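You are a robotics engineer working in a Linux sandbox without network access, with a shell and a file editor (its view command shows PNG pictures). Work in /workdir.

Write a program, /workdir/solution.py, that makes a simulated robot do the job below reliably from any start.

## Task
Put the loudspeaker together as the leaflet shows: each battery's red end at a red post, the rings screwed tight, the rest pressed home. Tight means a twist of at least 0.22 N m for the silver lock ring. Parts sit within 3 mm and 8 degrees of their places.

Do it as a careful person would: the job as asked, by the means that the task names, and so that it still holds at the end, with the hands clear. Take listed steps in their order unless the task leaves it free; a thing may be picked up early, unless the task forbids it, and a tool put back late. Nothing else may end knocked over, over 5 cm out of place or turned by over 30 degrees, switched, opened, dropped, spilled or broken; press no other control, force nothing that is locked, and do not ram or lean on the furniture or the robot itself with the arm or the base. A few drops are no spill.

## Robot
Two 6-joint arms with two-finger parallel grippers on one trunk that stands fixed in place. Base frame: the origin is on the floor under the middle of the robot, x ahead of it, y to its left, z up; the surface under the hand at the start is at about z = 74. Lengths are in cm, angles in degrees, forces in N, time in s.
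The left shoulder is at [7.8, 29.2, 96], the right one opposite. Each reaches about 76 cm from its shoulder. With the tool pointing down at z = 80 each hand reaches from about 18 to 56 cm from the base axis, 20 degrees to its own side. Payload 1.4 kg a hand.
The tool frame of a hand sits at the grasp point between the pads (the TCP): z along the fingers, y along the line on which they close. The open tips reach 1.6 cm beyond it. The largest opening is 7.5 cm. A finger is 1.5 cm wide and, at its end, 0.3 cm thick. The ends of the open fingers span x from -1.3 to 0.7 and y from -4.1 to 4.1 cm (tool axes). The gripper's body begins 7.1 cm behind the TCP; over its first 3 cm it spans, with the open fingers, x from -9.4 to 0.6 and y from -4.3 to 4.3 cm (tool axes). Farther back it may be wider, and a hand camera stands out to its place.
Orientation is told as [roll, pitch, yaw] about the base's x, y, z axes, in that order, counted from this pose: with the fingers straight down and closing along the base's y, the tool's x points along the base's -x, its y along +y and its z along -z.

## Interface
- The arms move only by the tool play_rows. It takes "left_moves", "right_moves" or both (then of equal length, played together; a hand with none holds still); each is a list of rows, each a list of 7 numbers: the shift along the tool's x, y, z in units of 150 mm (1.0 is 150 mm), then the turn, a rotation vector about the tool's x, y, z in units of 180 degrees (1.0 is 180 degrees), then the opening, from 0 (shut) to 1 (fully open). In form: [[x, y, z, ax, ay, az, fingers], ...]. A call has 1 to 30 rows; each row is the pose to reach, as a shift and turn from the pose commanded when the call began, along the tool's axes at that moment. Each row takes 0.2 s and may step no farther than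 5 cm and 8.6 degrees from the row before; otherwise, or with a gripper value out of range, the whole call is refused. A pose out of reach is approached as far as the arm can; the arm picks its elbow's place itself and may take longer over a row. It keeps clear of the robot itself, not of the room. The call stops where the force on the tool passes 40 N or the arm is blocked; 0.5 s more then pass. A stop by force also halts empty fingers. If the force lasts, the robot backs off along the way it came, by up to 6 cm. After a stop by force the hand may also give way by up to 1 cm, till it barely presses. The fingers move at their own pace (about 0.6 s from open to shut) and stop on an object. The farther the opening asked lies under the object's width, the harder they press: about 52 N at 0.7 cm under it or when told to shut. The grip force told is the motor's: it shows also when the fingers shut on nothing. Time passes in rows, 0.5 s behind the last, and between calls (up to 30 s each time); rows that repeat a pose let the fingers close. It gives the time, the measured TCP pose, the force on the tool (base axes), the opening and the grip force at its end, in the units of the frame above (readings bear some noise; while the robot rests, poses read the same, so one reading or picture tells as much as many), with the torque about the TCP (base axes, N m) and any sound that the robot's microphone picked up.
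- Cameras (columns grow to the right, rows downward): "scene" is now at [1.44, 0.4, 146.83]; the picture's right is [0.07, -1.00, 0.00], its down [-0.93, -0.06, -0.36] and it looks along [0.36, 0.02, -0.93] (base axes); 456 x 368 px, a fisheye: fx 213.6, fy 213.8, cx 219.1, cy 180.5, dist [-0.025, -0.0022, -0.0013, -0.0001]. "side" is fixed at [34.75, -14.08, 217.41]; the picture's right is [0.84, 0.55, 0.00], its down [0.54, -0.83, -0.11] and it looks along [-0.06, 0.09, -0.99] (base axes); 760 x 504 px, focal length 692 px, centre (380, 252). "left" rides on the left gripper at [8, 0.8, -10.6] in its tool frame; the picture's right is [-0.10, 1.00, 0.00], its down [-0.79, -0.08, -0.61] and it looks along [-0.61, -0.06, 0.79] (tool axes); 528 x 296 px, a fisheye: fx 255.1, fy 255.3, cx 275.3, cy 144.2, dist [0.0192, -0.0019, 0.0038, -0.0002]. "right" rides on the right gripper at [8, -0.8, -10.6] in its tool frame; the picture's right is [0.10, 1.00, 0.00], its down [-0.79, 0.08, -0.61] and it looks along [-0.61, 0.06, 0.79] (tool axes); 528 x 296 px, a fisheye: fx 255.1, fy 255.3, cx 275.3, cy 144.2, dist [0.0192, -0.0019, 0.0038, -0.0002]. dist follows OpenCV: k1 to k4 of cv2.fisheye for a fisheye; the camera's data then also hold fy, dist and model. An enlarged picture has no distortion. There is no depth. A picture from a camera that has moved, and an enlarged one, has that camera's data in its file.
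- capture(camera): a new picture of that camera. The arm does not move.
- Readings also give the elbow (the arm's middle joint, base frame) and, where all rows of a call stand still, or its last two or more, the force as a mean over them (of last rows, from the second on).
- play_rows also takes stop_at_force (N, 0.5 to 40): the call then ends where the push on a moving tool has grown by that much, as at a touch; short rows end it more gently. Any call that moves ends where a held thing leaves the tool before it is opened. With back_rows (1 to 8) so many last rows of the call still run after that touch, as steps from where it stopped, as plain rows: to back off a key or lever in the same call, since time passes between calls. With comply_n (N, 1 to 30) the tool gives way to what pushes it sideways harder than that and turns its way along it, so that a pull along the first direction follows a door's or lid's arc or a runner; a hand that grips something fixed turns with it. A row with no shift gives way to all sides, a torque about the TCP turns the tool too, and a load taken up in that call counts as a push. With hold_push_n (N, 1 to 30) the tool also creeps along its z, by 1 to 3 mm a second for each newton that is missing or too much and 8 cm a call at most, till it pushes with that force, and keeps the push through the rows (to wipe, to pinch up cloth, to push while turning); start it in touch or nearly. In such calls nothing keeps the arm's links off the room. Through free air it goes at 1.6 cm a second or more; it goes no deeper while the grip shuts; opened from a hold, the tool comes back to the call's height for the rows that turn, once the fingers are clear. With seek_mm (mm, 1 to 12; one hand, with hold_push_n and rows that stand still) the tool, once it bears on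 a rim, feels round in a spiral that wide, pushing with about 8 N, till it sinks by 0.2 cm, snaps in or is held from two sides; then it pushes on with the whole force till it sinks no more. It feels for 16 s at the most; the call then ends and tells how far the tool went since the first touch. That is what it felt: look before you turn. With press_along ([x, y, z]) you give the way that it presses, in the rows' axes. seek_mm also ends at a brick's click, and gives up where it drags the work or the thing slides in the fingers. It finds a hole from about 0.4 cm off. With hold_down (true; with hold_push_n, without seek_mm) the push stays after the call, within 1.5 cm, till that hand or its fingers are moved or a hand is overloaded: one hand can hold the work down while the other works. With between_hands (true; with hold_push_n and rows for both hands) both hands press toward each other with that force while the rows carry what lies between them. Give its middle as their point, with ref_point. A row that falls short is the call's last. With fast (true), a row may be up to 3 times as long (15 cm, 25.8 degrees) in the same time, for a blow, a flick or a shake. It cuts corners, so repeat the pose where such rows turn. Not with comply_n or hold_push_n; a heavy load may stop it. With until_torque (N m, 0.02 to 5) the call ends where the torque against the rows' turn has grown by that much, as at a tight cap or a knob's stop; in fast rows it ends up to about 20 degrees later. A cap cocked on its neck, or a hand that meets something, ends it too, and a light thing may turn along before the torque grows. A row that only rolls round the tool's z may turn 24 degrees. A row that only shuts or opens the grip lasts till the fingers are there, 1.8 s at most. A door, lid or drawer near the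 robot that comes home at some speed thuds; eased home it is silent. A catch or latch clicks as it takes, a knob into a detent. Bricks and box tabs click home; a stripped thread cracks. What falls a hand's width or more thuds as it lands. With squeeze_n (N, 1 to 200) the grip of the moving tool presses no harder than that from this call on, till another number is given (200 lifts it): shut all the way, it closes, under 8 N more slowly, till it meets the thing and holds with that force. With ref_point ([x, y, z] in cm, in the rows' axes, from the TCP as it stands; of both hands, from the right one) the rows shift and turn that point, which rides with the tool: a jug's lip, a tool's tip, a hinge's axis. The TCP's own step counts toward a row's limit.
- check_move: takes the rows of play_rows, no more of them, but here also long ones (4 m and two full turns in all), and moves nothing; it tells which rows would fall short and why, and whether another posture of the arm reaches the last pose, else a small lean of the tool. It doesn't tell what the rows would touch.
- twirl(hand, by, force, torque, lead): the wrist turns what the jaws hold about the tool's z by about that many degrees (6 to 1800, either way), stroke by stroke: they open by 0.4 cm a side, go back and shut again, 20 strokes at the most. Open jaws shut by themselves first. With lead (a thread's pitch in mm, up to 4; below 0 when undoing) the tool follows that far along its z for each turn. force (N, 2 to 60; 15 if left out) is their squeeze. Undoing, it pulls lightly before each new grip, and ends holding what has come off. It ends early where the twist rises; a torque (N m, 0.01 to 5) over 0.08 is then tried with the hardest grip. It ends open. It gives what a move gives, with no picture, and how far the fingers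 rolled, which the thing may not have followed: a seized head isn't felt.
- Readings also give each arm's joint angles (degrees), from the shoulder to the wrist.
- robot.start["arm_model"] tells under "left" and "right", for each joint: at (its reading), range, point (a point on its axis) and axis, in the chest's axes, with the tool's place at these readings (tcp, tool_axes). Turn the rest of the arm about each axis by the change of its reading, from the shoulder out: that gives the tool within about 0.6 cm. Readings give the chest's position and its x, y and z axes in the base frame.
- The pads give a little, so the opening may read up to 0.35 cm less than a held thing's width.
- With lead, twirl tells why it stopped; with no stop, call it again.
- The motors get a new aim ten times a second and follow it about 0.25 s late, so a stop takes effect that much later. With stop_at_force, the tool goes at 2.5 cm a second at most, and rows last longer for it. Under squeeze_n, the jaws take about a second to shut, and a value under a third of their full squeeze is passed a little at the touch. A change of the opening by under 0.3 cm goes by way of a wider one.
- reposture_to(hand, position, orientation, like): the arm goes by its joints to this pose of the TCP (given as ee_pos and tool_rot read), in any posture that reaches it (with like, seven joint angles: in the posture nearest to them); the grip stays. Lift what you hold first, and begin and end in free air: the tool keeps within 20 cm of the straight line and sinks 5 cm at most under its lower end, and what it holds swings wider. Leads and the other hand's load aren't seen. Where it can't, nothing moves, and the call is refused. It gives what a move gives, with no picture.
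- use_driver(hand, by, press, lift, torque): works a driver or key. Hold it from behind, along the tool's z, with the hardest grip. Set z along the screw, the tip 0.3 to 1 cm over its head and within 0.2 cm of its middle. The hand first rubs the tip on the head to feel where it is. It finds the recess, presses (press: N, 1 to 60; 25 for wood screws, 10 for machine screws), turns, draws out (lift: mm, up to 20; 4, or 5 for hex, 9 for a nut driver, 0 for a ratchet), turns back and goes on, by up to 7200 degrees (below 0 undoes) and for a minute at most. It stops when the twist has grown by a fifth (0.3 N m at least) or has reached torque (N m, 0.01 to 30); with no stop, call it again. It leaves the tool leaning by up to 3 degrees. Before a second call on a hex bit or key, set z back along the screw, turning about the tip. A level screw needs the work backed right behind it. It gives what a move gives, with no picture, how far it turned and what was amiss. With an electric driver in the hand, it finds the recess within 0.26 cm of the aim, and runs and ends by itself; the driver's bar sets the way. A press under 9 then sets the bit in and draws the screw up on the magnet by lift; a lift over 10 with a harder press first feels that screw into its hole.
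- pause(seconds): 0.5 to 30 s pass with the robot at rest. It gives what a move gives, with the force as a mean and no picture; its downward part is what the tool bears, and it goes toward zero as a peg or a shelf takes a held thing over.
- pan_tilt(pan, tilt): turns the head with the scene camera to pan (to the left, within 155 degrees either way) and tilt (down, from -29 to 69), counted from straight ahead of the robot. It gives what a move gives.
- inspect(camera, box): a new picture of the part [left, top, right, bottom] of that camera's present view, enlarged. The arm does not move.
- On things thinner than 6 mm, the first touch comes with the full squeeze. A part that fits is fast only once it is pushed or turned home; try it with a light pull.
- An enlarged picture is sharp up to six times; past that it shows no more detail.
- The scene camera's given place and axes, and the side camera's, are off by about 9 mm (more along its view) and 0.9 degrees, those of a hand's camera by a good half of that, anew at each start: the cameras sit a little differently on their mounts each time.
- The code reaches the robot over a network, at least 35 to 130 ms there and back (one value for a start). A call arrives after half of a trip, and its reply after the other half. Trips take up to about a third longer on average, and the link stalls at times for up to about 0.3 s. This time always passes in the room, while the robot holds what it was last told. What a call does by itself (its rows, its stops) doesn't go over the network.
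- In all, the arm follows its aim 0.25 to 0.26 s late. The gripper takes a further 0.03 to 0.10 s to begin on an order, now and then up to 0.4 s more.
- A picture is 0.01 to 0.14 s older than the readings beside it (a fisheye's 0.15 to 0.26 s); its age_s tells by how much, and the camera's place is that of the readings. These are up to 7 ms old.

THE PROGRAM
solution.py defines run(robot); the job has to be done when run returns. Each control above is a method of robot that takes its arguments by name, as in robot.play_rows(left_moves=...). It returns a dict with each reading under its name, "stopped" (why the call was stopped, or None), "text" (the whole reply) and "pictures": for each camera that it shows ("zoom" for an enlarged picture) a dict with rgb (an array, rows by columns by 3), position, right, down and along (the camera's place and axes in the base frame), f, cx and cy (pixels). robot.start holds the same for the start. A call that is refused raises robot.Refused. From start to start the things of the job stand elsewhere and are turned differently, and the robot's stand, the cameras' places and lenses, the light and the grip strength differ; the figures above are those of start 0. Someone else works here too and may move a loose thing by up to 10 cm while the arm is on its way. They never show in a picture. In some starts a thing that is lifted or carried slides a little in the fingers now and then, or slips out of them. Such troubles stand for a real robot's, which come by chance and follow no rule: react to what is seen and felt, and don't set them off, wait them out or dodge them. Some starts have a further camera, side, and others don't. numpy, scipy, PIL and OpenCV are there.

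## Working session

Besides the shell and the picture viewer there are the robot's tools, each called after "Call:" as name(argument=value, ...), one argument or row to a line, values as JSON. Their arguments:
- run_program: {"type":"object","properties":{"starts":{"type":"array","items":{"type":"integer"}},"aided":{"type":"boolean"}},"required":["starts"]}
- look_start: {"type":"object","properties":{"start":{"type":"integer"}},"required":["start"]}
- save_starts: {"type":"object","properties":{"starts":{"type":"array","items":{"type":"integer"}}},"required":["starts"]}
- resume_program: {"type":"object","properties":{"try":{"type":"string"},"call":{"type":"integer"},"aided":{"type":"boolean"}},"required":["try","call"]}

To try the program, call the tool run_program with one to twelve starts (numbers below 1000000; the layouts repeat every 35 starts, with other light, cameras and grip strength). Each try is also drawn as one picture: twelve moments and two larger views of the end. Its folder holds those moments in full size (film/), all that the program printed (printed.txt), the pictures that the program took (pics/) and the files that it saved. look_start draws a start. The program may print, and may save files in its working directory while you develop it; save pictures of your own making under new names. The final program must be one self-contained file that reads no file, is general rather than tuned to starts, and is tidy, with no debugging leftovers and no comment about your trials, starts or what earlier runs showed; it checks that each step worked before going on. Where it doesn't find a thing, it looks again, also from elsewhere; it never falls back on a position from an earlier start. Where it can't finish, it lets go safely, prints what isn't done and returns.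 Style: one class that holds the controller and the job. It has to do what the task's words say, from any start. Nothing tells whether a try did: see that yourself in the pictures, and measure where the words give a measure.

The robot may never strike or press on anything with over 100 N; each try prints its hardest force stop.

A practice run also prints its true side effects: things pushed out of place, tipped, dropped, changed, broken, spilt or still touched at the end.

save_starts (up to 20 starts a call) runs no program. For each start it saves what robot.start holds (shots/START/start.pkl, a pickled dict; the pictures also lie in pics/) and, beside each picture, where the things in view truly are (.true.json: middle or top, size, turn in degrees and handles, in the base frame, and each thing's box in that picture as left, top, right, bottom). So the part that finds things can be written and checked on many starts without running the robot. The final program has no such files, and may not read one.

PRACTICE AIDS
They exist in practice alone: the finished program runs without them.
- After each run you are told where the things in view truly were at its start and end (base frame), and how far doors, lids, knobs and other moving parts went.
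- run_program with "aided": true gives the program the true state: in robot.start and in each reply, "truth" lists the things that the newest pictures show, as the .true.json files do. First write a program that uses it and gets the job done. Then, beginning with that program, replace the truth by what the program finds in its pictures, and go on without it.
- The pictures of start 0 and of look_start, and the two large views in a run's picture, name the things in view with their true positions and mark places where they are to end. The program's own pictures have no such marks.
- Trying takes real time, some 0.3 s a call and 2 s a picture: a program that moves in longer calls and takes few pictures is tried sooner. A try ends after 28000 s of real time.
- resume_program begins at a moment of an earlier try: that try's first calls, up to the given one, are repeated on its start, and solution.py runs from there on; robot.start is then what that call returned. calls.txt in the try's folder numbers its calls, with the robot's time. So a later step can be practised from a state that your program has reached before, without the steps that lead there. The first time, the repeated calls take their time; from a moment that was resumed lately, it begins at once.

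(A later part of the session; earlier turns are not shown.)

```bash
cd /workdir && cat src/50_controller.py src/55_survey.py
```

```text
# ---------------------------------------------------------------- the controller and the job

class Setback(Exception):
    """A step did not work out; the job looks again and tries anew."""


def read_pose(reply, hand):
    pose = shift(reply[hand + '_ee_pos'])
    pose[:3, :3] = Rotation.from_euler('xyz', reply[hand + '_tool_rot'], degrees=True).as_matrix()
    return pose @ TOOL_DOWN


def new_arm(hand, start):
    pose, lens = read_pose(start, hand), start['pictures'][hand]
    return Record(name=hand, lens=lens, mount=inverse(pose) @ view_of(lens).pose, command=pose, in_step=False,
                  joints=read_joints(start, hand), way=np.ones(6, int), extra_lead=np.zeros((2, 6)),
                  errors=np.zeros(len(ERROR_SPREAD)), doubt=np.diag(ERROR_SPREAD ** 2),
                  opening=7.5, width=7.5, held=None, parked=False, gains=np.ones(3, np.float32))


def lead_of(arm, joints, way):
    """How far the command has to be ahead of joints that move in these directions."""
    return way * friction(joints) + arm.extra_lead[(way + 1) // 2, range(6)]


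def learn_lead(arm, goal, moved):
    """Corrects the leads of the joints that moved by what they fell short of a goal."""
    arm.extra_lead[(arm.way + 1) // 2, range(6)] += moved * LEARNING * (goal - arm.joints).clip(-0.6, 0.6)
    arm.extra_lead = arm.extra_lead.clip(-1, 1)


def idle_aim(arm):
    """The command under which no joint strains against its friction."""
    return arm.joints + arm.extra_lead.mean(0)


def new_thing(kind, pose, spread=None):
    """A thing on the bench: loose with the covariance of its pose, or else seated.  `grip` is its pose in a hand."""
    return Record(kind=kind, pose=pose, spread=spread, seated=spread is None, grip=None, width=0.0, snapped=False)


class Assembler:
    def __init__(self, robot):
        self.robot = robot
        self.arms = [new_arm(hand, robot.start) for hand in SIDES]
        self.ground = np.full(MAP_SIZE, MAT, np.float32)
        self.maps = relief(self.ground, [])
        self.head = self.case = None
        self.things, self.steps, self.doubted = [], [], []
        self.sounds = ''
        self.chance = np.random.default_rng(0)

    # ------------------------------------------------------------ moving

    def note(self, reply):
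        """Takes the readings of a reply into the state of both arms."""
        for arm in self.arms:
            joints = read_joints(reply, arm.name)
            travel, arm.joints = np.abs(joints - arm.joints).sum(), joints
            keep = np.ones(len(ERROR_SPREAD))
            keep[REMAINDER] = np.exp(-(travel / 50) ** 2 - 0.02 * min(travel, 1))
            arm.errors *= keep
            arm.doubt = arm.doubt * np.outer(keep, keep) + np.diag((1 - keep ** 2) * ERROR_SPREAD ** 2)
            arm.width = reply[arm.name + '_width']
        self.sounds += str(reply.get('heard') or '')
        return reply

    def send(self, arm, commands, openings=None, **options):
        """Plays commanded poses, dividing long steps.  Tells whether they all ran."""
        steps, last = [], arm.command
        for pose, opening in zip(commands, openings or [arm.opening] * len(commands)):
            distance, degrees = apart(last, pose)
            count = int(max(distance / 4.8, degrees / 7.5)) + 1
            steps += [(between(last, pose, (k + 1) / count), opening) for k in range(count)]
            last = pose
        while steps:
            rows = []
            while steps and len(rows) < 30 and apart(arm.command, steps[0][0])[1] < 80:
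                last, arm.opening = steps.pop(0)
                six = untwist(inverse(arm.command) @ last)
                rows.append([*map(float, np.r_[six[:3] / 15, six[3:] / np.pi]), min(max(arm.opening / 7.5, 0.0), 1.0)])
            reply = self.note(self.robot.play_rows(**{arm.name + '_moves': rows}, **options))
            arm.command = last
            if reply['stopped'] or 'out of reach' in reply['text']:
                arm.command, arm.in_step = read_pose(reply, arm.name), False
                return False
        return True

    def aim(self, arm, aims, openings=None, **options):
        """Commands joint angles, one set a row."""
        if not self.send(arm, forward(arm.name, np.array(aims)), openings, **options):
            raise Setback('the arm was stopped')

    def drive(self, arm, path, rest=2, free=True):
        """Takes the joints through readings, leading each by its friction, which it learns in free air."""
        aim, at, run = idle_aim(arm), arm.joints, np.zeros(6)
        aims = []
        for goal in path:
            moving = np.abs(goal - at) > 0.03
            way = np.where(moving, np.sign(goal - at), arm.way).astype(int)
            run = run * (way == arm.way) + moving * np.abs(goal - at)
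            arm.way, at = way, np.where(moving, goal, at)
            aim = np.where(moving, at + lead_of(arm, at, way), aim)
            aims.append(aim)
        arm.parked = False
        self.aim(arm, aims + aims[-1:] * rest)
        if free:
            learn_lead(arm, at, run > 0.8 * RUN_UP)

    def follow(self, arm, path, rest=2, free=True):
        """Takes the true tool through poses."""
        self.drive(arm, [read_joints_for(arm, pose) for pose in path], rest, free)

    def line(self, arm, goal, speed):
        """Poses from the tool's present one straight to `goal`, at so many cm a second."""
        start = true_tool(arm)
        distance, degrees = apart(start, goal)
        count = int(max(distance, degrees / 4) / (0.2 * speed)) + 1
        return [between(start, goal, (k + 1) / count) for k in range(count)]

    def stroke(self, arm, step):
        """Turns some joints by small angles.  They back off first, since a joint at rest sticks."""
        moving, goal = step != 0, arm.joints + step
        effects = joint_effects(arm, true_tool(arm)[:3, 3])
        arm.way = np.where(moving & (np.abs(effects[2]) > 0.03), -np.sign(effects[2]), arm.way).astype(int)
        aim = np.where(moving, goal + lead_of(arm, goal, arm.way), idle_aim(arm))
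        back = aim - moving * arm.way * (1.3 * (2 * friction(goal) + RUN_UP) + (step * arm.way).clip(0) / 2)
        self.aim(arm, [back, aim, aim])
        learn_lead(arm, goal, moving)

    def settle(self, arm, goal, across, upward, degrees=1.5, point=(0, 0, 1.5), tries=6):
        """Brings a point of the tool to rest at its place in `goal`, within the given tolerances.

        Sideways the aim is the arc on which the shoulder alone would lower the point.
        """
        if apart(true_tool(arm), goal)[0] > 0.9 or apart(true_tool(arm), goal)[1] > 3.5:
            self.follow(arm, self.line(arm, goal, 3.0))
        for attempt in range(tries + 1):
            tool = true_tool(arm)
            effects = joint_effects(arm, apply(tool, point))
            scale = np.diag(1 / np.r_[across, across, upward, np.radians(np.broadcast_to(degrees, 3))])
            scale[:2, 2] = -effects[:2, 1] / effects[2, 1] / across
            miss, effects = scale @ motion_between(point, tool, goal), scale @ effects
            worst = max(length(miss[:2]), abs(miss[2]), length(miss[3:]))
            if worst < 1 + attempt / 10 or attempt == tries:
                return attempt
            self.stroke(arm, fewest_joints(effects, miss))

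    def lower(self, arm, depth):
        """Lets the tool down by the shoulder alone, so that the other joints keep their aim."""
        step = -np.eye(6)[1] * depth / joint_effects(arm, true_tool(arm)[:3, 3])[2, 1]
        self.drive(arm, [arm.joints + step * share for share in (0.4, 0.7, 1)], rest=1, free=False)

    def bear(self, arm, goal, point, force, depth=0.0, sways=((0, 0, 0),) * 3):
        """Pushes a point of the tool down its line in `goal`: by `depth`, and by winding up the soft joints.

        Each sway is a row with a sideways force and a torque about the vertical added.
        Gives the height of the point over its place in `goal`.
        """
        height = (apply(true_tool(arm), point) - apply(goal, point))[2]
        pose = shift(0, 0, height - depth) @ goal
        step, effects = read_joints_for(arm, pose) - arm.joints, joint_effects(arm, apply(pose, point))
        back, forth = (lead_of(arm, arm.joints, np.full(6, way)) for way in (-1, 1))
        aims = []
        for x, y, torque in sways:
            push = step + np.degrees(np.array([x / 100, y / 100, -force / 100, 0, 0, torque]) @ effects) / STIFFNESS
            aims.append(idle_aim(arm) + push + (forth - back) / 2 * np.tanh(2 * push / friction(arm.joints)))
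        self.aim(arm, [(solve_joints(arm.name, arm.command) + aims[0]) / 2] + aims[1:])
        return (apply(true_tool(arm), point) - apply(goal, point))[2] + GIVE * force

    def ease(self, arm):
        """Takes all push off the tool where it stands."""
        command = forward(arm.name, idle_aim(arm))
        self.send(arm, [between(arm.command, command, share) for share in (0.35, 0.7, 1, 1)])

    def raised(self, arm, pose, lift):
        """A pose so much higher, drawn in toward the shoulder as far as the arm needs for that."""
        inward = unit((pose[:3, 3] - [6, 30 * SIDES[arm.name], 0]) * [-1, -1, 0])
        for pull in np.arange(0, 15, 0.5):
            higher = shift(lift * Z + pull * inward) @ pose
            if true_joints_for(arm, higher)[2] - max(arm.errors[2], 0) > JOINT_LOW[2] + 4:
                break
        return higher

    def travel(self, arm, goal):
        """Takes the hand, and what it holds, over everything in the way to a pose."""
        start, end = true_joints(arm), true_joints_for(arm, goal)
        shares = np.linspace(0, 1, int(np.abs(end - start).max() / 4.5) + 2)
        poses = shift(arm.errors[BASE]) @ forward(arm.name, start + np.outer(shares, end - start))
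        points = np.vstack(gripper_points(0.0, round(arm.width, 0)))
        if arm.held:
            points = np.vstack([points, apply(arm.held.grip, shape_of(arm.held.kind).specks)])
        needed = poses[:, 2, 3] - gaps(self.maps[-1], poses, points)
        needed = ndimage.maximum_filter1d(needed, 3)
        needed = np.minimum(np.maximum.accumulate(needed), np.maximum.accumulate(needed[::-1])[::-1])
        path = [self.raised(arm, pose, max(0, height - pose[2, 3])) for pose, height in zip(poses, needed)]
        rise = self.line(arm, path[0], 10) + path[:1] if needed[0] > poses[0, 2, 3] + 0.3 else []
        count = int(apart(path[-1], goal)[0] / 1.5) + 1
        sink = [between(path[-1], goal, k / count) for k in range(count + 1)]
        arm.extra_lead *= np.exp(-np.abs(end - start).sum() / 150)
        self.follow(arm, rise + path[1:] + sink)
        if not arm.in_step:
            self.resume_command(arm)

    def resume_command(self, arm):
        """Sets the commanded pose outright, after rows that did not run as sent."""
        angles = Rotation.from_matrix((arm.command @ TOOL_DOWN)[:3, :3]).as_euler('xyz', degrees=True)
        try:
            self.note(self.robot.reposture_to(hand=arm.name, position=arm.command[:3, 3].tolist(),
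                                              orientation=angles.tolist()))
            arm.in_step = True
        except self.robot.Refused:
            arm.in_step = False

    def set_jaws(self, arm, *openings, **options):
        self.send(arm, [arm.command] * (len(openings) + 1), [*openings, openings[-1]], **options)

    def park(self, arm):
        if not arm.parked:
            side = SIDES[arm.name]
            self.travel(arm, shift(23, 42 * side, 97) @ tool_attitude(30 * side, 0))
            arm.parked = True

    def engage(self, arm):
        """Clears the table of the other arm."""
        for other in self.arms:
            if other is not arm:
                self.park(other)

    def withdraw(self, arm, distance):
        """Takes the hand straight away from what it touched."""
        tool = true_tool(arm)
        goal = self.raised(arm, shift(distance * way_out(tool)) @ tool, 0)
        self.follow(arm, self.line(arm, goal, 4.0), rest=1)

    def remap(self, without=None):
        """Makes the height maps anew.  Round a thing that is left out, the ground counts as no lower than its foot."""
        ground = self.ground.copy()
        if without and without.grip is None and not without.seated:
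            row, column = map(int, cells_of(middle_of(without)))
            near = ground[max(row - 40, 0):row + 40, max(column - 40, 0):column + 40]
            np.maximum(near, min(apply(without.pose, shape_of(without.kind).points)[:, 2].min(), MAT), near)
        self.maps = relief(ground, [t for t in self.things if t is not without and t.grip is None])

    # ------------------------------------------------------------ looking with the hands

    def hand_view(self, arm, point, radius):
        """An enlarged picture round a point, in the tool's frame and with the gripper masked."""
        local = apply(inverse(true_tool(arm) @ arm.mount), point)
        box = zoom_box(arm.lens, local, np.arctan(radius / length(local)), 88)
        view = seen_from(view_of(self.robot.inspect(camera=arm.name, box=box)['pictures']['zoom']), arm.mount)
        view.image *= arm.gains
        mask_convex(view, gripper_pieces(arm.width), 3)
        return view

    def calibrate_mount(self, arm, opening):
        """Finds where the camera sits on the hand from the outline of the fingers."""
        self.set_jaws(arm, opening)
        view = self.hand_view(arm, true_tool(arm)[:3, 3], 4.8)
        view.usable[:] = 1
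        edges = finger_edges(arm.width)
        guesses = [shift(unit(arm.mount[:3, 3]) * d) for d in np.arange(-2, 2.1, 0.5)]
        fits = [fit_pose(view, lambda eye: edges, guess, covariance(0.6, 0.5), 0.2, prior=np.eye(4))
                for guess in search_pose(view, lambda eye: edges, guesses, (0, 0, 0), 4, 1.5, 0.05)[:3]]
        fit = max(fits, key=lambda fit: fit.merit)
        if fit.support > 0.75:
            arm.mount = inverse(fit.pose) @ arm.mount
        return fit.support > 0.75

    def hand_spread(self, arm, point):
        effects = error_effects(arm, point)
        return effects @ arm.doubt @ effects.T + covariance(0.03, 0.1)

    def absorb(self, arm, fit, expected, pivot, spread):
        """Shares what a fit differs from the expected pose between the arm's errors and the thing's pose."""
        point = apply(expected, pivot)
        effects, total = error_effects(arm, point), self.hand_spread(arm, point) + spread
        relative = inverse(true_tool(arm)) @ fit.pose
        gain = arm.doubt @ effects.T
        arm.errors = arm.errors - gain @ np.linalg.solve(total, motion_between(pivot, expected, fit.pose))
        arm.doubt = arm.doubt - gain @ fit.information @ np.linalg.inv(np.eye(6) + total @ fit.information) @ gain.T
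        if not spread.any():
            arm.errors[REMAINDER] += motion_between((0, 0, 0), true_tool(arm), expected @ inverse(relative))
        return true_tool(arm) @ relative

    def fix_on_kit(self, arm, view, point):
        """Corrects the hand's pose by where the picture shows the case and what is seated in it."""
        view = seen_from(view, view.pose)
        if arm.held:
            mask_convex(view, [apply(arm.held.grip, shape_of(arm.held.kind).specks)], 4)
        view.pose = true_tool(arm) @ arm.mount
        eye, into = view.pose[:3, 3], inverse(self.case.pose)
        bodies, screens = ([(shape_of(t.kind), into @ t.pose) for t in self.things
                            if t.grip is None and t.seated == seated] for seated in (True, False))
        edges_at, pivot = edge_source(bodies, screens), apply(into, point)
        spread = self.hand_spread(arm, point)
        doubt = np.sqrt(np.trace(spread[:3, :3]))
        fit = fit_pose(view, edges_at, self.case.pose, spread, min(0.1 + doubt, 0.4), pivot)
        if fit.support < 0.78 or doubt > 0.5:
            guesses = [shift(point + unit(eye - point) * d) @ turn(eye - point, a) @ shift(-point) @ self.case.pose
                       for a in np.array([0, -1, 1, -2, 2]) * min(2 * doubt, 3) for d in np.array([0, -1, 1]) * min(doubt, 1.2)]
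            starts = search_pose(view, edges_at, guesses, pivot, 13, min(1 + 2 * doubt, 5), 0.15)[:3]
            fit = max(fit, best_fit(view, edges_at, [fit.pose, *starts], spread, 0.3, pivot, self.case.pose),
                      key=lambda fit: fit.merit)
        if fit.support < 0.58:
            return False
        self.absorb(arm, fit, self.case.pose, pivot, np.zeros((6, 6)))
        return True

    def calibrate(self, arm):
        """Learns an arm's errors from a few looks at the case."""
        if not any(self.calibrate_mount(arm, opening) for opening in (4.0, 2.5, 5.5)):
            print(f'The {arm.name} fingers are not recognised; trusting the place given for the camera.')
        middle, side = self.case.pose[:3, 3], SIDES[arm.name]
        for ahead, aside, yaw, tilt in (-6, 3, 10, 35), (-9, 12, -30, 15), (-7, 8, -70, 30):
            self.travel(arm, self.raised(arm, shift(middle + [ahead, aside * side, 12]) @ tool_attitude(yaw * side, tilt), 0))
            view = self.hand_view(arm, middle, 13)
            if self.fix_on_kit(arm, view, middle):
                arm.gains = arm.gains * balance(seen_from(view, true_tool(arm) @ arm.mount), self.case.pose) ** 0.7
        self.park(arm)

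    def fit_in_hand(self, arm, view, search):
        thing, shape = arm.held, shape_of(arm.held.kind)
        edges_at, pivot = edge_source([(shape, np.eye(4))], backdrop=AIR), apply(inverse(thing.grip), Z)
        spread = covariance((0.15, 0.08, 0.15), (2, 4, 3))
        fit = fit_pose(view, edges_at, thing.grip, spread, 0.15, pivot)
        if search and fit.support < 0.75:
            guesses = [thing.grip] + [shift(Z) @ turn(axis, degrees) @ shift(-Z) @ thing.grip
                                      for axis, steps in ((Y, (8, 16, 26, 38)), (Z, (8, 16)))
                                      for step in steps for degrees in (-step, step)]
            starts = search_pose(view, edges_at, guesses, pivot, min(shape.radius, 7), 1.0, 0.06)[:3]
            fit = best_fit(view, edges_at, [fit.pose, *starts], spread * 4, 0.15, pivot, thing.grip, 0.75)
        return fit

    def fix_in_hand(self, arm):
        """Measures how the held part sits in the fingers."""
        thing, shape = arm.held, shape_of(arm.held.kind)
        if arm.width < thing.width - 0.6:
            raise Setback(f'the {thing.kind} is not in the hand')
        view = self.hand_view(arm, apply(true_tool(arm) @ thing.grip, shape.middle), shape.radius + 0.6)
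        fit = self.fit_in_hand(arm, view, True)
        if fit.support < 0.42:
            raise Setback(f'the {thing.kind} does not sit in the fingers as it should')
        thing.grip = fit.pose

    def fix_on_thing(self, arm, thing, anew=False):
        """Measures where a loose part lies before the hand; `anew` also tries the other ways it might lie."""
        kind, shape, point = thing.kind, shape_of(thing.kind), middle_of(thing)
        total = self.hand_spread(arm, point) + thing.spread
        doubt = min(np.sqrt(np.trace(total[:3, :3])), 1.2)
        view = self.hand_view(arm, point, shape.radius + 1 + 2 * doubt)
        view.pose = true_tool(arm) @ arm.mount
        others, sight = [t for t in self.things if t.seated], unit(point - view.pose[:3, 3])

        def refined(starts, prior, spread):
            fit = best_fit(view, part_edges(kind, starts[0], others), starts, spread, 0.2, shape.middle, prior, 0.75)
            fit.merit -= oddness(kind, fit.pose)
            return judged(view, kind, fit)

        starts = [thing.pose]
        if anew or doubt > 0.3:
            poses = [shift(sight * doubt * step) @ thing.pose for step in (0, -0.6, 0.6, -1.3, 1.3)]
            starts += likely_poses(view, kind, poses, 1 + 2 * doubt, others, 1)
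        fit = refined(starts, thing.pose, total)
        if anew and fit.merit < 0.85:
            centre = apply(fit.pose, shape.middle) if fit.merit > 0.4 else point
            poses = [shift(centre) @ pose for pose in resting_poses(kind)] + leanings(kind, fit.pose, min(18, 60 / shape.radius))
            for pose in likely_poses(view, kind, poses, 1 + 2 * doubt, others, 3):
                prior = shift(point - apply(pose, shape.middle)) @ pose
                other = refined([pose], prior, total + covariance(0.3, 8))
                if other.merit > fit.merit + 0.03:
                    fit, thing.pose, thing.spread = other, prior, covariance(0.5, 10)
        if fit.merit < 0.42:
            self.doubted.append((kind, point))
            raise Setback(f'the {kind} is not where it was')
        thing.pose = self.absorb(arm, fit, thing.pose, shape.middle, thing.spread)
        thing.spread = np.linalg.inv(np.linalg.inv(thing.spread) + fit.information) + covariance(0.05, 0.5)

    # ------------------------------------------------------------ looking with the head

    def head_view(self, point, radius):
        """An enlarged picture round a point, with the robot's own platform masked."""
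        head = self.head
        local = apply(inverse(head.correction @ view_of(head.lens).pose), point)
        box = zoom_box(head.lens, local, radius / length(local), 76)
        view = view_of(self.robot.inspect(camera='scene', box=box)['pictures']['zoom'])
        view.image *= head.gains
        view.pose = head.correction @ view.pose
        mask_convex(view, [PLATFORM], 6)
        return view

    def find_case(self):
        """Finds the case, and corrects the head camera so that the case stands level on the mat."""
        self.note(self.robot.pan_tilt(pan=0, tilt=60))
        lens = self.robot.capture(camera='scene')['pictures']['scene']
        self.head = head = Record(lens=lens, correction=np.eye(4), gains=np.ones(3, np.float32))
        image, seen = plan_view([self.head_view((50, 0, MAT), 36)])
        dark = seen & (image.max(2) < 0.55 * np.median(image.max(2)[seen]))
        edges_at = edge_source([(shape_of('case'), np.eye(4))])
        for point in peaks(cv2.blur(dark.astype(np.float32), (int(22 / STEP), int(6 / STEP))), 3, 3):
            view, middle = self.head_view(point, 16), shift(point[0], point[1], MAT)
            guesses = [middle @ shift(0, 0, rise) @ turn(Z, yaw) for rise in (0, -2, 2) for yaw in range(-12, 13, 2)]
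            spread = covariance((3, 3, 1.5), (0.9, 0.9, 6))
            fit = max((fit_pose(view, edges_at, guess, spread, 0.35, prior=middle) for guess in
                       search_pose(view, edges_at, guesses, (0, 0, 0), 13, 4, 0.15)[:4]), key=lambda fit: fit.merit)
            if fit.support > 0.65:
                pose = shift(*fit.pose[:2, 3], MAT) @ turn(Z, heading(fit.pose[:3, 0]))
                head.correction, head.gains = pose @ inverse(fit.pose), balance(view, fit.pose)
                self.case = new_thing('case', pose)
                self.things = [self.case]
                return
        raise Setback('the case is not found')

    def bench_views(self):
        return [self.head_view(apply(self.case.pose, (-6, y, 0)), 21) for y in (-30, 0, 30)]

    def missing(self, kind):
        return len(PARTS[kind].seats) - sum(thing.kind == kind for thing in self.things)

    def search(self, views, kind, on_case=False, doubt=0.0):
        """Adds the loose parts of a kind that some views show, on the bench or on the case, to the known things."""
        shape, heights = shape_of(kind), self.resting_heights()
        views = [seen_from(view, view.pose) for view in views]
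        screens = [thing for thing in self.things if on_case and thing.seated and thing.kind != kind]
        for view in views:
            mask_convex(view, [apply(thing.pose, shape_of(thing.kind).specks) for thing in self.things
                               if not any(thing is screen for screen in screens)], 2)
        if on_case:
            places = apply(self.case.pose, [(0, y, 3.5) for y in np.arange(-10.5, 11, 3.5)])
        else:
            ahead, aside, _ = np.moveaxis(apply(inverse(self.case.pose), PLAN_GRID), -1, 0)
            allowed = (self.ground[cells_of(PLAN_GRID)] < MAT + 4) & (ahead > TABLE_EDGE) & (np.abs(aside) < 48)
            places = likely_places(views, kind, allowed)
        fits = []
        for rank, place in enumerate(places):
            view = max(views, key=lambda view: inset(view, place))
            if inset(view, place) > 0 and sum(fit.merit > 0.78 for fit in fits) < self.missing(kind):
                fit = recognise(view, kind, place, 2.8 if on_case else 1.0 + 0.4 * shape.radius, heights, screens)
                fit.merit -= 0.0 if on_case else 0.015 * max(0, rank - 1)
                twins = [other for other in fits if length(apply(inverse(other.pose) @ fit.pose, shape.middle) - shape.middle) < 2]
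                fits = [other for other in fits if all(other is not twin for twin in twins)] + [max([fit, *twins], key=lambda fit: fit.merit)]

        def rating(fit):
            middle = apply(fit.pose, shape.middle)
            return fit.merit - 0.12 * sum(name == kind and length(point - middle) < 2 for name, point in self.doubted)

        for fit in sorted(fits, key=rating, reverse=True)[:self.missing(kind)]:
            if fit.merit > 0.5 + 0.08 * on_case and rating(fit) > 0.35:
                tilt = 1.5 if unevenness(kind, fit.pose, widened(heights, 1.0)) < 0.3 else 8
                self.things.append(new_thing(kind, fit.pose, covariance(doubt + 0.1 + 0.05 * tilt, (tilt, tilt, 4))))

    def search_bench(self, views, doubt=0.0):
        for kind in CLEAREST_FIRST:
            if self.missing(kind):
                self.search(views, kind, doubt=doubt)

    def survey(self, wanted=None):
        """Looks anew at where all loose parts lie; for a wanted kind also on the case, and with the hands."""
        self.things = [thing for thing in self.things if thing.seated]
        views = self.bench_views()
        self.search_bench(views)
        if wanted and self.missing(wanted):
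            self.search([self.head_view(self.case.pose[:3, 3], 15)], wanted, on_case=True)
        self.remap()
        if wanted and not self.loose(wanted):
            self.search_with_hands(wanted)

    def search_with_hands(self, kind):
        """Looks for a part from the arms' side, where the head may not see it."""
        for arm in self.arms:
            self.engage(arm)
            side = SIDES[arm.name]
            for ahead, aside in (-18, 30), (-18, 8), (0, 4), (2, 24):
                point = apply(self.case.pose, (ahead, aside * side, 0))
                bearing, tilt = heading(point - [6, 30 * side, 0]), np.interp(point[0], (25, 60), (25, 40))
                goal = shift(max(point[0] - 3, 30), point[1], MAT + 15) @ tool_attitude(bearing / 2, tilt)
                self.travel(arm, self.raised(arm, goal, 0))
                view = self.hand_view(arm, point, 20)
                view.pose = true_tool(arm) @ arm.mount
                self.search([view], kind, on_case=ahead == 0, doubt=0.5)
                if self.loose(kind):
                    self.remap()
                    return

    def loose(self, kind):
        return [thing for thing in self.things if thing.kind == kind and not thing.seated]

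    def battery_seat(self, view, seat):
        """A battery's seat, turned so that its red end points to the bay's red post."""
        middle = apply(seat, shape_of('battery').middle)
        red = colour_maps(view.image, False)[RED]
        post = box_corners((-0.4, 0.4), (-0.15, 0.15), (0.0, 0.5))
        ahead, behind = (sample(red, project(view, middle + way * 3.4 * seat[:3, 2] + filled(post, 0.1))[None]).mean()
                         for way in (1, -1))
        return seat if ahead >= behind else shift(middle) @ turn(Z, 180) @ shift(-middle) @ seat

    def resting_heights(self):
        """The heights of the bench and the assembly, without their narrow ridges."""
        heights = self.ground.copy()
        for thing in self.things:
            if thing.seated:
                points = apply(thing.pose, shape_of(thing.kind).skin)
                np.maximum.at(heights, cells_of(points), points[:, 2])
        return -widened(-heights, 0.25)
```

```bash
cd /workdir && cat src/60_handling.py src/70_job.py
```

```text
    # ------------------------------------------------------------ choosing grasps

    def stances(self, arm, kind, pose, grasps, spare, lifts=(0,), every=1):
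        """For each grasp of a part at a pose: the least cost, and the spun and lifted pose that has it."""
        spins = PARTS[kind].spins[::every if len(PARTS[kind].spins) > 2 else 1]
        poses = np.array([shift(0, 0, lift) @ pose @ spin for lift in lifts for spin in spins])
        costs = np.full((len(grasps.tools), len(poses)), np.inf)
        downward = grasps.tools[:, :3, 2] @ poses[:, 2, :3].T < -0.5
        level = np.abs(grasps.tools[:, :3, 1] @ poses[:, 2, :3].T) < 0.6
        for width in np.unique(grasps.widths):
            rows, columns = np.nonzero(downward & level & (grasps.widths == width)[:, None])
            if len(rows):
                costs[rows, columns] = stance_cost(arm, self.maps, poses[columns] @ grasps.tools[rows], width, spare)
        costs += np.repeat(np.array(lifts) * 2 + (np.array(lifts) > 0), len(spins))
        return costs.min(1), poses[costs.argmin(1)]

    def seat_ways(self, arm, kind, seat, grasps):
        """For each grasp: what it costs to put the part in its seat, and the pose at which it is let go."""
        lifts = np.unique(np.linspace(0, PARTS[kind].let_go, 4))
        costs, poses = self.stances(arm, kind, seat, grasps, 0.4, lifts)
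        crosswise = ((poses @ grasps.tools)[:, :3, 1] @ self.case.pose[:3, 0]) ** 2
        return Record(costs=1.5 * costs + crosswise * shape_of(kind).radius / 2, poses=poses, final=np.ones(len(costs), bool))

    def stopovers(self, kind):
        """Poses in which a part can be laid down on free, flat spots of the bench."""
        shape = shape_of(kind)
        top, bottom = widened(self.maps[0], min(shape.radius, 4) + 2), -widened(-self.ground, min(shape.radius, 4) + 0.5)
        spots = PLAN_GRID[::4, ::4].reshape(-1, 3)
        spots = spots[((top - bottom)[cells_of(spots)] < 0.2) & (apply(inverse(self.case.pose), spots)[:, 0] > TABLE_EDGE + 7)]
        spots = np.unique([spots[np.linalg.norm(spots[:, :2] - aim, axis=1).argmin()] for aim in HANDY_SPOTS], axis=0)
        poses = []
        for pose in resting_poses(kind, 30):
            foot = apply(pose, shape.points)[:, 2].min()
            poses += [shift(x, y, self.ground[cells_of(np.array([x, y]))] - foot) @ pose for x, y, _ in spots if pose[2, 2] > -0.9]
        footprints = [cells_of(apply(pose, shape.specks)) for pose in poses]
        return np.array([pose for pose, cells in zip(poses, footprints)
                         if self.maps[4][cells].max() - self.ground[cells].min() < MARGINS[4] + 0.2])

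    def stopover_ways(self, arm, kind, stopovers, grasps):
        """For each stopover and grasp: the cost of picking up, and the cost and pose of putting down.

        A part may be put down a little tilted about the jaws' axis; it then drops onto its base.
        """
        swings = [shift(FINGERTIP) @ turn(Y, degrees) @ shift(-FINGERTIP) for degrees in (0, -13, 13)]
        found = [[self.stances(arm, kind, pose, Record(tools=grasps.tools @ swing, widths=grasps.widths), 0.8, every=2)
                  for pose in stopovers] for swing in swings]
        costs, poses = (np.array([[item[k] for item in row] for row in found]) for k in (0, 1))
        poses = poses @ (grasps.tools @ np.array(swings)[:, None] @ np.linalg.inv(grasps.tools))[:, None]
        putting = costs + np.array([0, 3, 3])[:, None, None]
        best = putting.argmin(0)
        return costs[0], putting.min(0), np.take_along_axis(poses, best[None, ..., None, None], 0)[0]

    def add_detours(self, kind, ways):
        """Lowers the costs in each arm's ways to a seat by laying the part down and gripping it anew."""
        grasps, stopovers = grasps_of(kind), self.stopovers(kind)
        tables = [self.stopover_ways(arm, kind, stopovers, grasps) for arm in self.arms]
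        for _ in range(3):
            onward = np.min([(picking + grasps.costs + way.costs).min(1) for (picking, _, _), way in zip(tables, ways)], 0)
            for (_, putting, poses), way in zip(tables, ways):
                costs = putting + onward[:, None] + DETOUR
                better = np.flatnonzero(costs.min(0) < way.costs)
                way.costs[better], way.final[better] = costs.min(0)[better], False
                way.poses[better] = poses[costs.argmin(0)[better], better]

    def grasp_plan(self, arm, thing, way):
        """The cheapest grasp with which an arm can pick a part up and take it on its way."""
        grasps, able = grasps_of(thing.kind), np.flatnonzero(np.isfinite(way.costs))
        if not len(able):
            return Record(cost=np.inf)
        picking, picks = self.stances(arm, thing.kind, thing.pose, Record(tools=grasps.tools[able], widths=grasps.widths[able]), 1.2)
        total = picking + (grasps.costs + way.costs)[able]
        best = able[total.argmin()]
        return Record(cost=total.min(), arm=arm, thing=thing, way=way, grasp=grasps.tools[best], width=grasps.widths[best],
                      spin=inverse(thing.pose) @ picks[total.argmin()], place=way.poses[best], final=way.final[best])

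    def choose(self, kind, seat, whim):
        """The best plan for bringing any loose part of a kind to a seat; `whim` varies it after failures."""
        grasps, plans = grasps_of(kind), []
        if not self.loose(kind):
            raise Setback(f'no {kind} is in sight')
        others = [other for name, other in self.steps if name == kind and other is not seat and not self.done(kind, other)]
        for thing in self.loose(kind):
            self.remap(without=thing)
            ways = [self.seat_ways(arm, kind, seat, grasps) for arm in self.arms]
            lean = self.chance.normal(size=(2, 3, 3)) * whim
            for way, taste in zip(ways, lean):
                way.costs += np.abs(np.sum(grasps.tools[:, :3, :3] * taste, (1, 2)))
            plans.append(min((self.grasp_plan(arm, thing, way) for arm, way in zip(self.arms, ways)), key=lambda plan: plan.cost))
            elsewhere = [self.grasp_plan(arm, thing, self.seat_ways(arm, kind, other, grasps)).cost
                         for other in others for arm in self.arms]
            plans[-1].regret = min(plans[-1].cost, 35) - min([*elsewhere, 35])
            plans[-1].thing, plans[-1].ways = thing, ways
        for plan in sorted(plans, key=lambda plan: plan.regret):
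            if plan.cost > DETOUR + 8:
                self.remap(without=plan.thing)
                self.add_detours(kind, plan.ways)
                plan = min((self.grasp_plan(arm, plan.thing, way) for arm, way in zip(self.arms, plan.ways)), key=lambda plan: plan.cost)
            if np.isfinite(plan.cost):
                return plan
        self.doubted += [(kind, middle_of(thing)) for thing in self.loose(kind)]
        raise Setback(f'the {kind} cannot be gripped as it lies')

    def present_grasp(self, arm):
        return Record(tools=inverse(arm.held.grip)[None], widths=np.array([arm.held.width]))

    # ------------------------------------------------------------ picking up and putting down

    def pick(self, plan):
        """Picks a part up.  Gives the plan as it was revised at close sight, or None if the part needs another."""
        arm, thing = plan.arm, plan.thing
        self.remap()
        self.engage(arm)
        arm.opening = min(plan.width + 2.0, 7.5)
        self.travel(arm, self.raised(arm, thing.pose @ plan.spin @ plan.grasp, 5.0))
        self.fix_on_thing(arm, thing, anew=True)
        self.remap(without=thing)
        expected, plan = plan.cost, self.grasp_plan(arm, thing, plan.way)
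        if plan.cost > expected + DETOUR:
            return None
        self.remap()
        tool = thing.pose @ plan.spin @ plan.grasp
        arm.opening = min(plan.width + 1.2, 7.5)
        self.travel(arm, self.raised(arm, shift(2.4 * way_out(tool)) @ tool, 0))
        self.fix_on_thing(arm, thing)
        tool = thing.pose @ plan.spin @ plan.grasp
        self.follow(arm, self.line(arm, shift(1.5 * way_out(tool)) @ tool, 3.0))
        self.settle(arm, tool, 0.12, 0.09, 2.0)
        grip = inverse(true_tool(arm)) @ thing.pose @ plan.spin
        self.set_jaws(arm, plan.width + 0.4, plan.width + 0.4, plan.width, 0.0, 0.0, 0.0, squeeze_n=200)
        if not -0.6 < arm.width - plan.width < 0.3 or arm.width < 0.15:
            self.set_jaws(arm, min(plan.width + 1.2, 7.5))
            raise Setback(f'the grip on the {thing.kind} missed')
        arm.held, thing.width, thing.snapped = thing, plan.width, False
        thing.grip = shift(0, -(grip @ plan.grasp)[1, 3], 0) @ grip
        self.remap()
        self.withdraw(arm, 2.5)
        self.fix_in_hand(arm)
        return plan

    def release(self, arm):
        thing = arm.held
        thing.pose, thing.grip, thing.spread = true_tool(arm) @ thing.grip, None, covariance(0.25, 5)
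        arm.held = None
        self.set_jaws(arm, min(thing.width + 0.5, 7.5))
        self.withdraw(arm, 2.5)

    def put_down(self, arm, pose):
        """Sets the held part down on the bench and sees how it has come to rest."""
        thing = arm.held
        pose = grounded(thing.kind, pose, self.ground)
        tool, points = pose @ inverse(thing.grip), apply(pose, shape_of(thing.kind).points)
        foot = apply(inverse(tool), points[points[:, 2] < points[:, 2].min() + 0.1].mean(0))
        self.travel(arm, self.raised(arm, tool, 1.5))
        self.settle(arm, shift(0, 0, 1.2) @ tool, 0.3, 0.4, 2.5, foot)
        self.sink(arm, tool, foot, 2.0)
        self.ease(arm)
        self.release(arm)
        rest = min(resting_poses(thing.kind, 5), key=lambda rest: angle(rest[:3, 2], pose[:3, 2]) + (
            angle(rest[:3, 0], pose[:3, 0]) if len(PARTS[thing.kind].spins) < 3 else 0))
        thing.pose = grounded(thing.kind, shift(middle_of(thing)) @ rest, self.ground)
        thing.spread = covariance((0.5, 0.5, 0.1), (3, 3, 8))
        self.withdraw(arm, 2.0)
        self.fix_on_thing(arm, thing, anew=True)

    # ------------------------------------------------------------ putting in

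    def sink(self, arm, goal, point, limit, floor=-np.inf, rim=np.inf, snug=np.inf):
        """Lets the tool down its line in `goal`, pushing harder, up to a limit, whenever it stalls.

        It ends at a snap, at the height `floor`, or early at a stall over the height `rim`.  Stalled
        between `rim` and `snug`, it wiggles.  Gives the height reached.
        """
        height, force = (apply(true_tool(arm), point) - apply(goal, point))[2], 0.0
        for _ in range(24):
            if 'snap' in self.sounds or force > limit or height < floor + 0.08:
                break
            before, height = height, self.bear(arm, goal, point, force, min(0.4, max(height - floor, 0.1)))
            if before - height < 0.1 and 'snap' not in self.sounds:
                if force >= 2 and height > rim:
                    break
                if force >= 2 and height > snug:
                    before, height = height, self.bear(arm, goal, point, force, 0.1, wiggles(0.5 + force / 3))
                if before - height < 0.15:
                    force += 2 + force // 4
        return height

    def observe(self, arm, seat):
        """Measures the kit and checks the grip in one picture."""
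        thing, shape = arm.held, shape_of(arm.held.kind)
        target = apply(seat, shape.middle)
        view = self.hand_view(arm, (target + apply(true_tool(arm) @ thing.grip, shape.middle)) / 2, 12.0)
        fit = self.fit_in_hand(arm, view, False)
        slide, degrees = apart(thing.grip @ shift(shape.middle), fit.pose @ shift(shape.middle))
        if fit.support < 0.5 or slide > 0.12 or degrees * shape.radius > 8:
            self.fix_in_hand(arm)
        if not self.fix_on_kit(arm, view, target):
            raise Setback('the case is not recognised')

    def insert(self, arm, seat, place):
        """Sets the held part in its seat, or as far in as the fingers can follow it."""
        thing, spec, shape = arm.held, PARTS[arm.held.kind], shape_of(arm.held.kind)
        way = self.seat_ways(arm, thing.kind, seat, self.present_grasp(arm))
        place = way.poses[0] if np.isfinite(way.costs[0]) else place
        lift = max((apply(place, shape.middle) - apply(seat, shape.middle))[2].round(2), 0)
        seat, aside = shift(0, 0, -lift) @ place, np.zeros(3)
        target = apply(seat, shape.middle) * [1, 1, 0] + apply(seat, shape.points)[:, 2].min() * Z
        foot = apply(inverse(seat), target)

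        def tool_at(height):
            return shift(aside + height * Z) @ seat @ inverse(thing.grip)

        def offset():
            return apply(true_tool(arm) @ thing.grip, foot) - target

        self.travel(arm, self.raised(arm, tool_at(spec.entry), 1.4))
        self.observe(arm, seat)
        for nudge in NUDGES:
            aside += [*nudge, 0]
            for _ in range(3):
                degrees = min(2.0, 9 / shape.radius), min(2.0, 9 / shape.radius), spec.twist
                self.settle(arm, swung_up(arm, tool_at(spec.entry), 0.8), 0.04, 0.4, degrees, apply(thing.grip, foot))
                before = offset()
                self.observe(arm, seat)
                if length((offset() - before) * [1, 1, 0.3]) < 0.07:
                    break
            self.sounds = ''
            self.lower(arm, offset()[2] - aside[2] - spec.entry + min(0.45, spec.entry - lift))
            height = self.sink(arm, tool_at(0), apply(thing.grip, foot), spec.push, lift or -np.inf,
                               max(spec.entry - 0.25, 0.5), spec.snug)
            self.ease(arm)
            thing.snapped = 'snap' in self.sounds and 'pop' not in self.sounds
            if thing.snapped:
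                return seat
            self.observe(arm, seat)
            if min(offset()[2], height + 0.15) < max(spec.snug, lift + 0.15):
                return seat
            aside = np.zeros(3)
            if abs(offset()[2] - spec.entry) < 0.3:
                sight = target - (true_tool(arm) @ arm.mount)[:3, 3]
                aside = sight / sight[2] * (offset()[2] - spec.entry) * 0.7
            self.follow(arm, self.line(arm, tool_at(spec.entry + 1.2), 3.0))
        raise Setback(f'the {thing.kind} does not go in')

    def measure_seated(self, arm, thing, seat):
        """Looks at a part that should be in its seat.  Gives how far it is aside, too high and tilted."""
        shape, point = shape_of(thing.kind), middle_of(thing)
        view = self.hand_view(arm, point, 12.0)
        if not self.fix_on_kit(arm, view, point):
            raise Setback('the case is not recognised')
        view = self.hand_view(arm, point, shape.radius + 1.0) if shape.radius < 5 else view
        view.pose = true_tool(arm) @ arm.mount
        edges_at = part_edges(thing.kind, seat, [other for other in self.things if other.seated])
        starts = [thing.pose] + [shift(0, 0, height) @ seat for height in (0, 0.35, 0.7)]
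        fit = best_fit(view, edges_at, starts, covariance((0.1, 0.1, 0.3), 3), 0.15, shape.middle, seat, 0.7)
        if fit.support < 0.45 and not thing.snapped:
            raise Setback(f'the {thing.kind} is not in its place')
        thing.pose = fit.pose
        return deviation(thing.kind, fit.pose, seat)

    # ------------------------------------------------------------ pressing home

    def press_plan(self, arm, pose, spot):
        """The easiest pose in which the fingertips of an arm rest on a spot of a part."""
        tools = PRESS_ATTITUDES.copy()
        if spot.closing is not None:
            tools = tools[np.abs(tools[:, :3, 1] @ pose[:3, :3] @ spot.closing) > 0.96]
        tools[:, :3, 3] = apply(pose, spot.point) - tools[:, :3, :3] @ FINGERTIP
        costs = stance_cost(arm, self.maps, tools, spot.opening, 0) + np.abs(tools[:, 2, 1]) * 10 * min(spot.opening, 1)
        return Record(cost=costs.min() + 2 * arm.parked, arm=arm, tool=tools[costs.argmin()])

    def press_home(self, thing, seat, spot):
        """Pushes a part down with the fingertips till it snaps in.  Gives the arm that did it."""
        self.remap(without=thing)
        plan = min((self.press_plan(arm, seat, spot) for arm in self.arms), key=lambda plan: plan.cost)
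        if not np.isfinite(plan.cost):
            raise Setback(f'the {thing.kind} cannot be pressed')
        self.remap()
        arm, point = plan.arm, apply(seat, spot.point)
        proud = max(deviation(thing.kind, thing.pose, seat)[1], 0)
        self.engage(arm)
        arm.opening = spot.opening
        self.travel(arm, self.raised(arm, plan.tool, proud + 1.5))
        if not self.fix_on_kit(arm, self.hand_view(arm, point, 12), point):
            raise Setback('the case is not recognised')
        self.settle(arm, swung_up(arm, shift(0, 0, proud) @ plan.tool, 0.7), 0.08, 0.35, 3, FINGERTIP)
        self.sounds = ''
        self.lower(arm, 1.1)
        self.sink(arm, plan.tool, FINGERTIP, 14, -0.7)
        self.ease(arm)
        thing.snapped |= 'snap' in self.sounds
        self.withdraw(arm, 2.5)
        return arm

    # ------------------------------------------------------------ screwing

    def screw_plan(self, arm, seat):
        """The run of tool poses, clockwise round a ring, with which an arm turns it farthest."""
        grasps, best = grasps_of('ring'), Record(cost=np.inf)
        poses = shift(seat[:3, 3]) @ np.array([turn(Z, degrees) for degrees in range(175, -180, -5)])
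        for grasp, cost in zip(grasps.tools, grasps.costs):
            if grasp[2, 2] < -0.55 and grasp[2, 0] < 0.05 and apply(grasp, FINGERTIP)[2] > 0.3:
                costs = stance_cost(arm, self.maps, poses @ grasp, 5.6, 1.6)
                for count in range(4, 22):
                    runs = np.convolve(np.minimum(costs, 1e6), np.ones(count) / count, 'valid') + cost + 40 / count
                    if runs.min() + arm.parked < min(best.cost, 1e3):
                        tools = shift(0, 0, 0.2) @ poses[runs.argmin():][:count] @ grasp
                        best = Record(cost=runs.min() + arm.parked, arm=arm, tools=tools)
        return best

    def turn_ring(self, arm, tools, squeeze):
        """One stroke on a ring.  Gives the twist (N m) that the wrist bears at its end."""
        self.settle(arm, tools[0], 0.3, 0.25, 3, tries=1)
        self.set_jaws(arm, 0.0, 0.0, 0.0, 0.0, squeeze_n=squeeze)
        if not 5.0 < arm.width < 5.9:
            raise Setback('the grip on the ring missed')
        self.follow(arm, shift(0, 0, -0.15) @ tools[1:], rest=2, free=False)
        lag = solve_joints(arm.name, arm.command) - arm.joints - lead_of(arm, arm.joints, arm.way)
        self.ease(arm)
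        self.set_jaws(arm, 7.2, 7.2)
        return lag[5] * STIFFNESS[5] / tools[-1][2, 2]

    def screw_tight(self, ring, seat):
        """Turns a ring till it is tight.  The light squeeze slips long before the thread is in danger."""
        self.remap(without=ring)
        plan = min((self.screw_plan(arm, seat) for arm in self.arms), key=lambda plan: plan.cost)
        if not np.isfinite(plan.cost):
            raise Setback('the ring cannot be turned')
        self.remap()
        arm, tools, point = plan.arm, plan.tools, seat[:3, 3]
        self.engage(arm)
        arm.opening = 7.2
        for tool in tools[-1], tools[0]:
            self.travel(arm, self.raised(arm, tool, 2.2))
            if not self.fix_on_kit(arm, self.hand_view(arm, point, 12), point):
                raise Setback('the case is not recognised')
        squeeze, twists = 6.0, [0.0]
        for stroke in range(int(1800 / (5 * len(tools)))):
            twists.append(self.turn_ring(arm, tools, squeeze))
            if min(twists[-2:]) > TIGHT:
                ring.snapped = True
                self.withdraw(arm, 2.5)
                return arm
            if twists[-1] < TIGHT and (min(twists[-2:]) > 0.15 or stroke * 5 * len(tools) > 900):
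                squeeze = min(squeeze * 1.25, 16)
            self.follow(arm, tools[::-1], rest=1)
        raise Setback('the ring does not get tight')

    # ------------------------------------------------------------ the job

    def prepare(self):
        """Clears the view, finds the case and the parts, and calibrates the arms."""
        for arm in self.arms:
            self.park(arm)
        self.find_case()
        case, views = self.case.pose, self.bench_views()
        self.ground = ground_map(case, leaflet_foot(views, case))
        self.steps = [(kind, case @ seat) for kind, spec in PARTS.items() for seat in spec.seats]
        self.steps = [(kind, self.battery_seat(views[1], seat) if kind == 'battery' else seat) for kind, seat in self.steps]
        self.search_bench(views)
        self.remap()
        for arm in self.arms:
            self.calibrate(arm)

    def done(self, kind, seat):
        return any(thing.seated and thing.kind == kind and deviation(kind, thing.pose, seat)[0] < 1 for thing in self.things)

    def bring(self, kind, seat, whim):
        """Takes a loose part, by stopovers if need be, to its seat and lets it go there."""
        for _ in range(6):
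            plan = self.pick(self.choose(kind, seat, whim))
            if plan and plan.final:
                seat = self.insert(plan.arm, seat, plan.place)
                self.release(plan.arm)
                return plan.thing, plan.arm
            if plan:
                self.put_down(plan.arm, plan.place)
        raise Setback(f'the {kind} cannot be brought to its place')

    def secure(self, thing, seat, arm=None):
        """Presses or screws home a part that lies in its seat, and checks that it sits right."""
        kind, spec = thing.kind, PARTS[thing.kind]
        if kind != 'battery':
            seat = min(seat @ spec.spins, key=lambda spun: apart(spun, thing.pose)[1])
        aside, high, tilt = self.measure_seated(arm, thing, seat) if arm else deviation(kind, thing.pose, seat)
        if not thing.snapped and (aside > 0.6 or tilt > 20 or high > max(spec.entry, 0.5)):
            raise Setback(f'the {kind} is not in its place')
        if kind == 'ring':
            aside, high, tilt = self.measure_seated(self.screw_tight(thing, seat), thing, seat)
        for spot in list(spec.presses) * 2:
            if not thing.snapped:
                aside, high, tilt = self.measure_seated(self.press_home(thing, seat, spot), thing, seat)
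        if not thing.snapped and (aside > 0.28 or tilt > 6 or high > 0.25):
            raise Setback(f'the {kind} does not sit right')
        thing.pose, thing.seated = seat, True
        self.remap()

    def let_go(self, arm):
        """Frees a hand after a setback.  A part that is in its seat stays there; another is laid down."""
        thing = arm.held
        self.ease(arm)
        if thing and arm.width < max(thing.width - 0.9, 0.15):
            arm.held = thing = None
        if thing:
            pose = true_tool(arm) @ thing.grip
            offs = [deviation(kind, pose, seat) for kind, seat in self.steps if kind == thing.kind]
            if any(aside < 0.4 and high < PARTS[thing.kind].snug for aside, high, _ in offs):
                return self.release(arm)
        elif not arm.parked:
            self.set_jaws(arm, min(arm.width + 0.5, 7.5))
        if not arm.parked:
            self.withdraw(arm, 3.0)
        if thing:
            self.remap()
            stopovers = self.stopovers(thing.kind)
            _, costs, poses = self.stopover_ways(arm, thing.kind, stopovers, self.present_grasp(arm))
            if np.isfinite(costs.min()):
                return self.put_down(arm, poses[costs.argmin(), 0])
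            spot = apply(stopovers[0], shape_of(thing.kind).middle)
            self.put_down(arm, shift(spot - apply(pose, shape_of(thing.kind).middle)) @ pose)

    def clear_hands(self):
        """Empties and parks both arms, trying again if that is itself interrupted."""
        for arm in sorted(self.arms, key=lambda arm: arm.parked) * 3:
            try:
                if arm.held or not arm.parked:
                    self.let_go(arm)
                    self.park(arm)
            except Setback as setback:
                print(f'While clearing the {arm.name} hand: {setback}.')

    def fit_part(self, kind, seat):
        """One step of the leaflet.  After each setback it looks anew and tries again."""
        rests_in_seat = 0
        for attempt in range(10):
            try:
                if attempt or not self.loose(kind):
                    self.clear_hands()
                    self.survey(kind)
                near = [thing for thing in self.loose(kind) if nearly_seated(kind, thing.pose, seat)]
                rests_in_seat += bool(near)
                if near and rests_in_seat % 3:
                    return self.secure(near[0], seat)
                thing, arm = self.bring(kind, seat, 0.7 * min(attempt, 3))
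                return self.secure(thing, seat, arm)
            except Setback as setback:
                print(f'Setback: {setback}.')
        raise Setback(f'giving up on the {kind}')

    def inspect_speaker(self):
        """Checks with the head camera that all outer parts still sit in place.  Tells whether they do."""
        self.clear_hands()
        view, sound = self.head_view(self.case.pose[:3, 3], 14), True
        for thing in [thing for thing in self.things if thing.kind not in ('case', 'battery', 'board', 'woofer')]:
            edges_at = part_edges(thing.kind, thing.pose, [other for other in self.things if other is not thing])
            fit = fit_pose(view, edges_at, thing.pose, covariance(0.15, 2), 0.2, shape_of(thing.kind).middle)
            if fit.support < 0.35 and thing.kind not in ('baffle', 'ring'):
                self.things = [other for other in self.things if other is not thing]
                sound = False
        return sound

    def assemble(self):
        try:
            self.prepare()
            for _ in range(3):
                for kind, seat in self.steps:
                    if not self.done(kind, seat):
                        self.fit_part(kind, seat)
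                if self.inspect_speaker():
                    break
        except Setback as setback:
            print(f'Stopping: {setback}.')
        self.clear_hands()
        undone = [kind for kind, seat in self.steps if not self.done(kind, seat)] if self.steps else list(PARTS)
        print(f'Not done: {", ".join(undone)}.' if undone else 'The loudspeaker is assembled.')


def run(robot):
    Assembler(robot).assemble()
```

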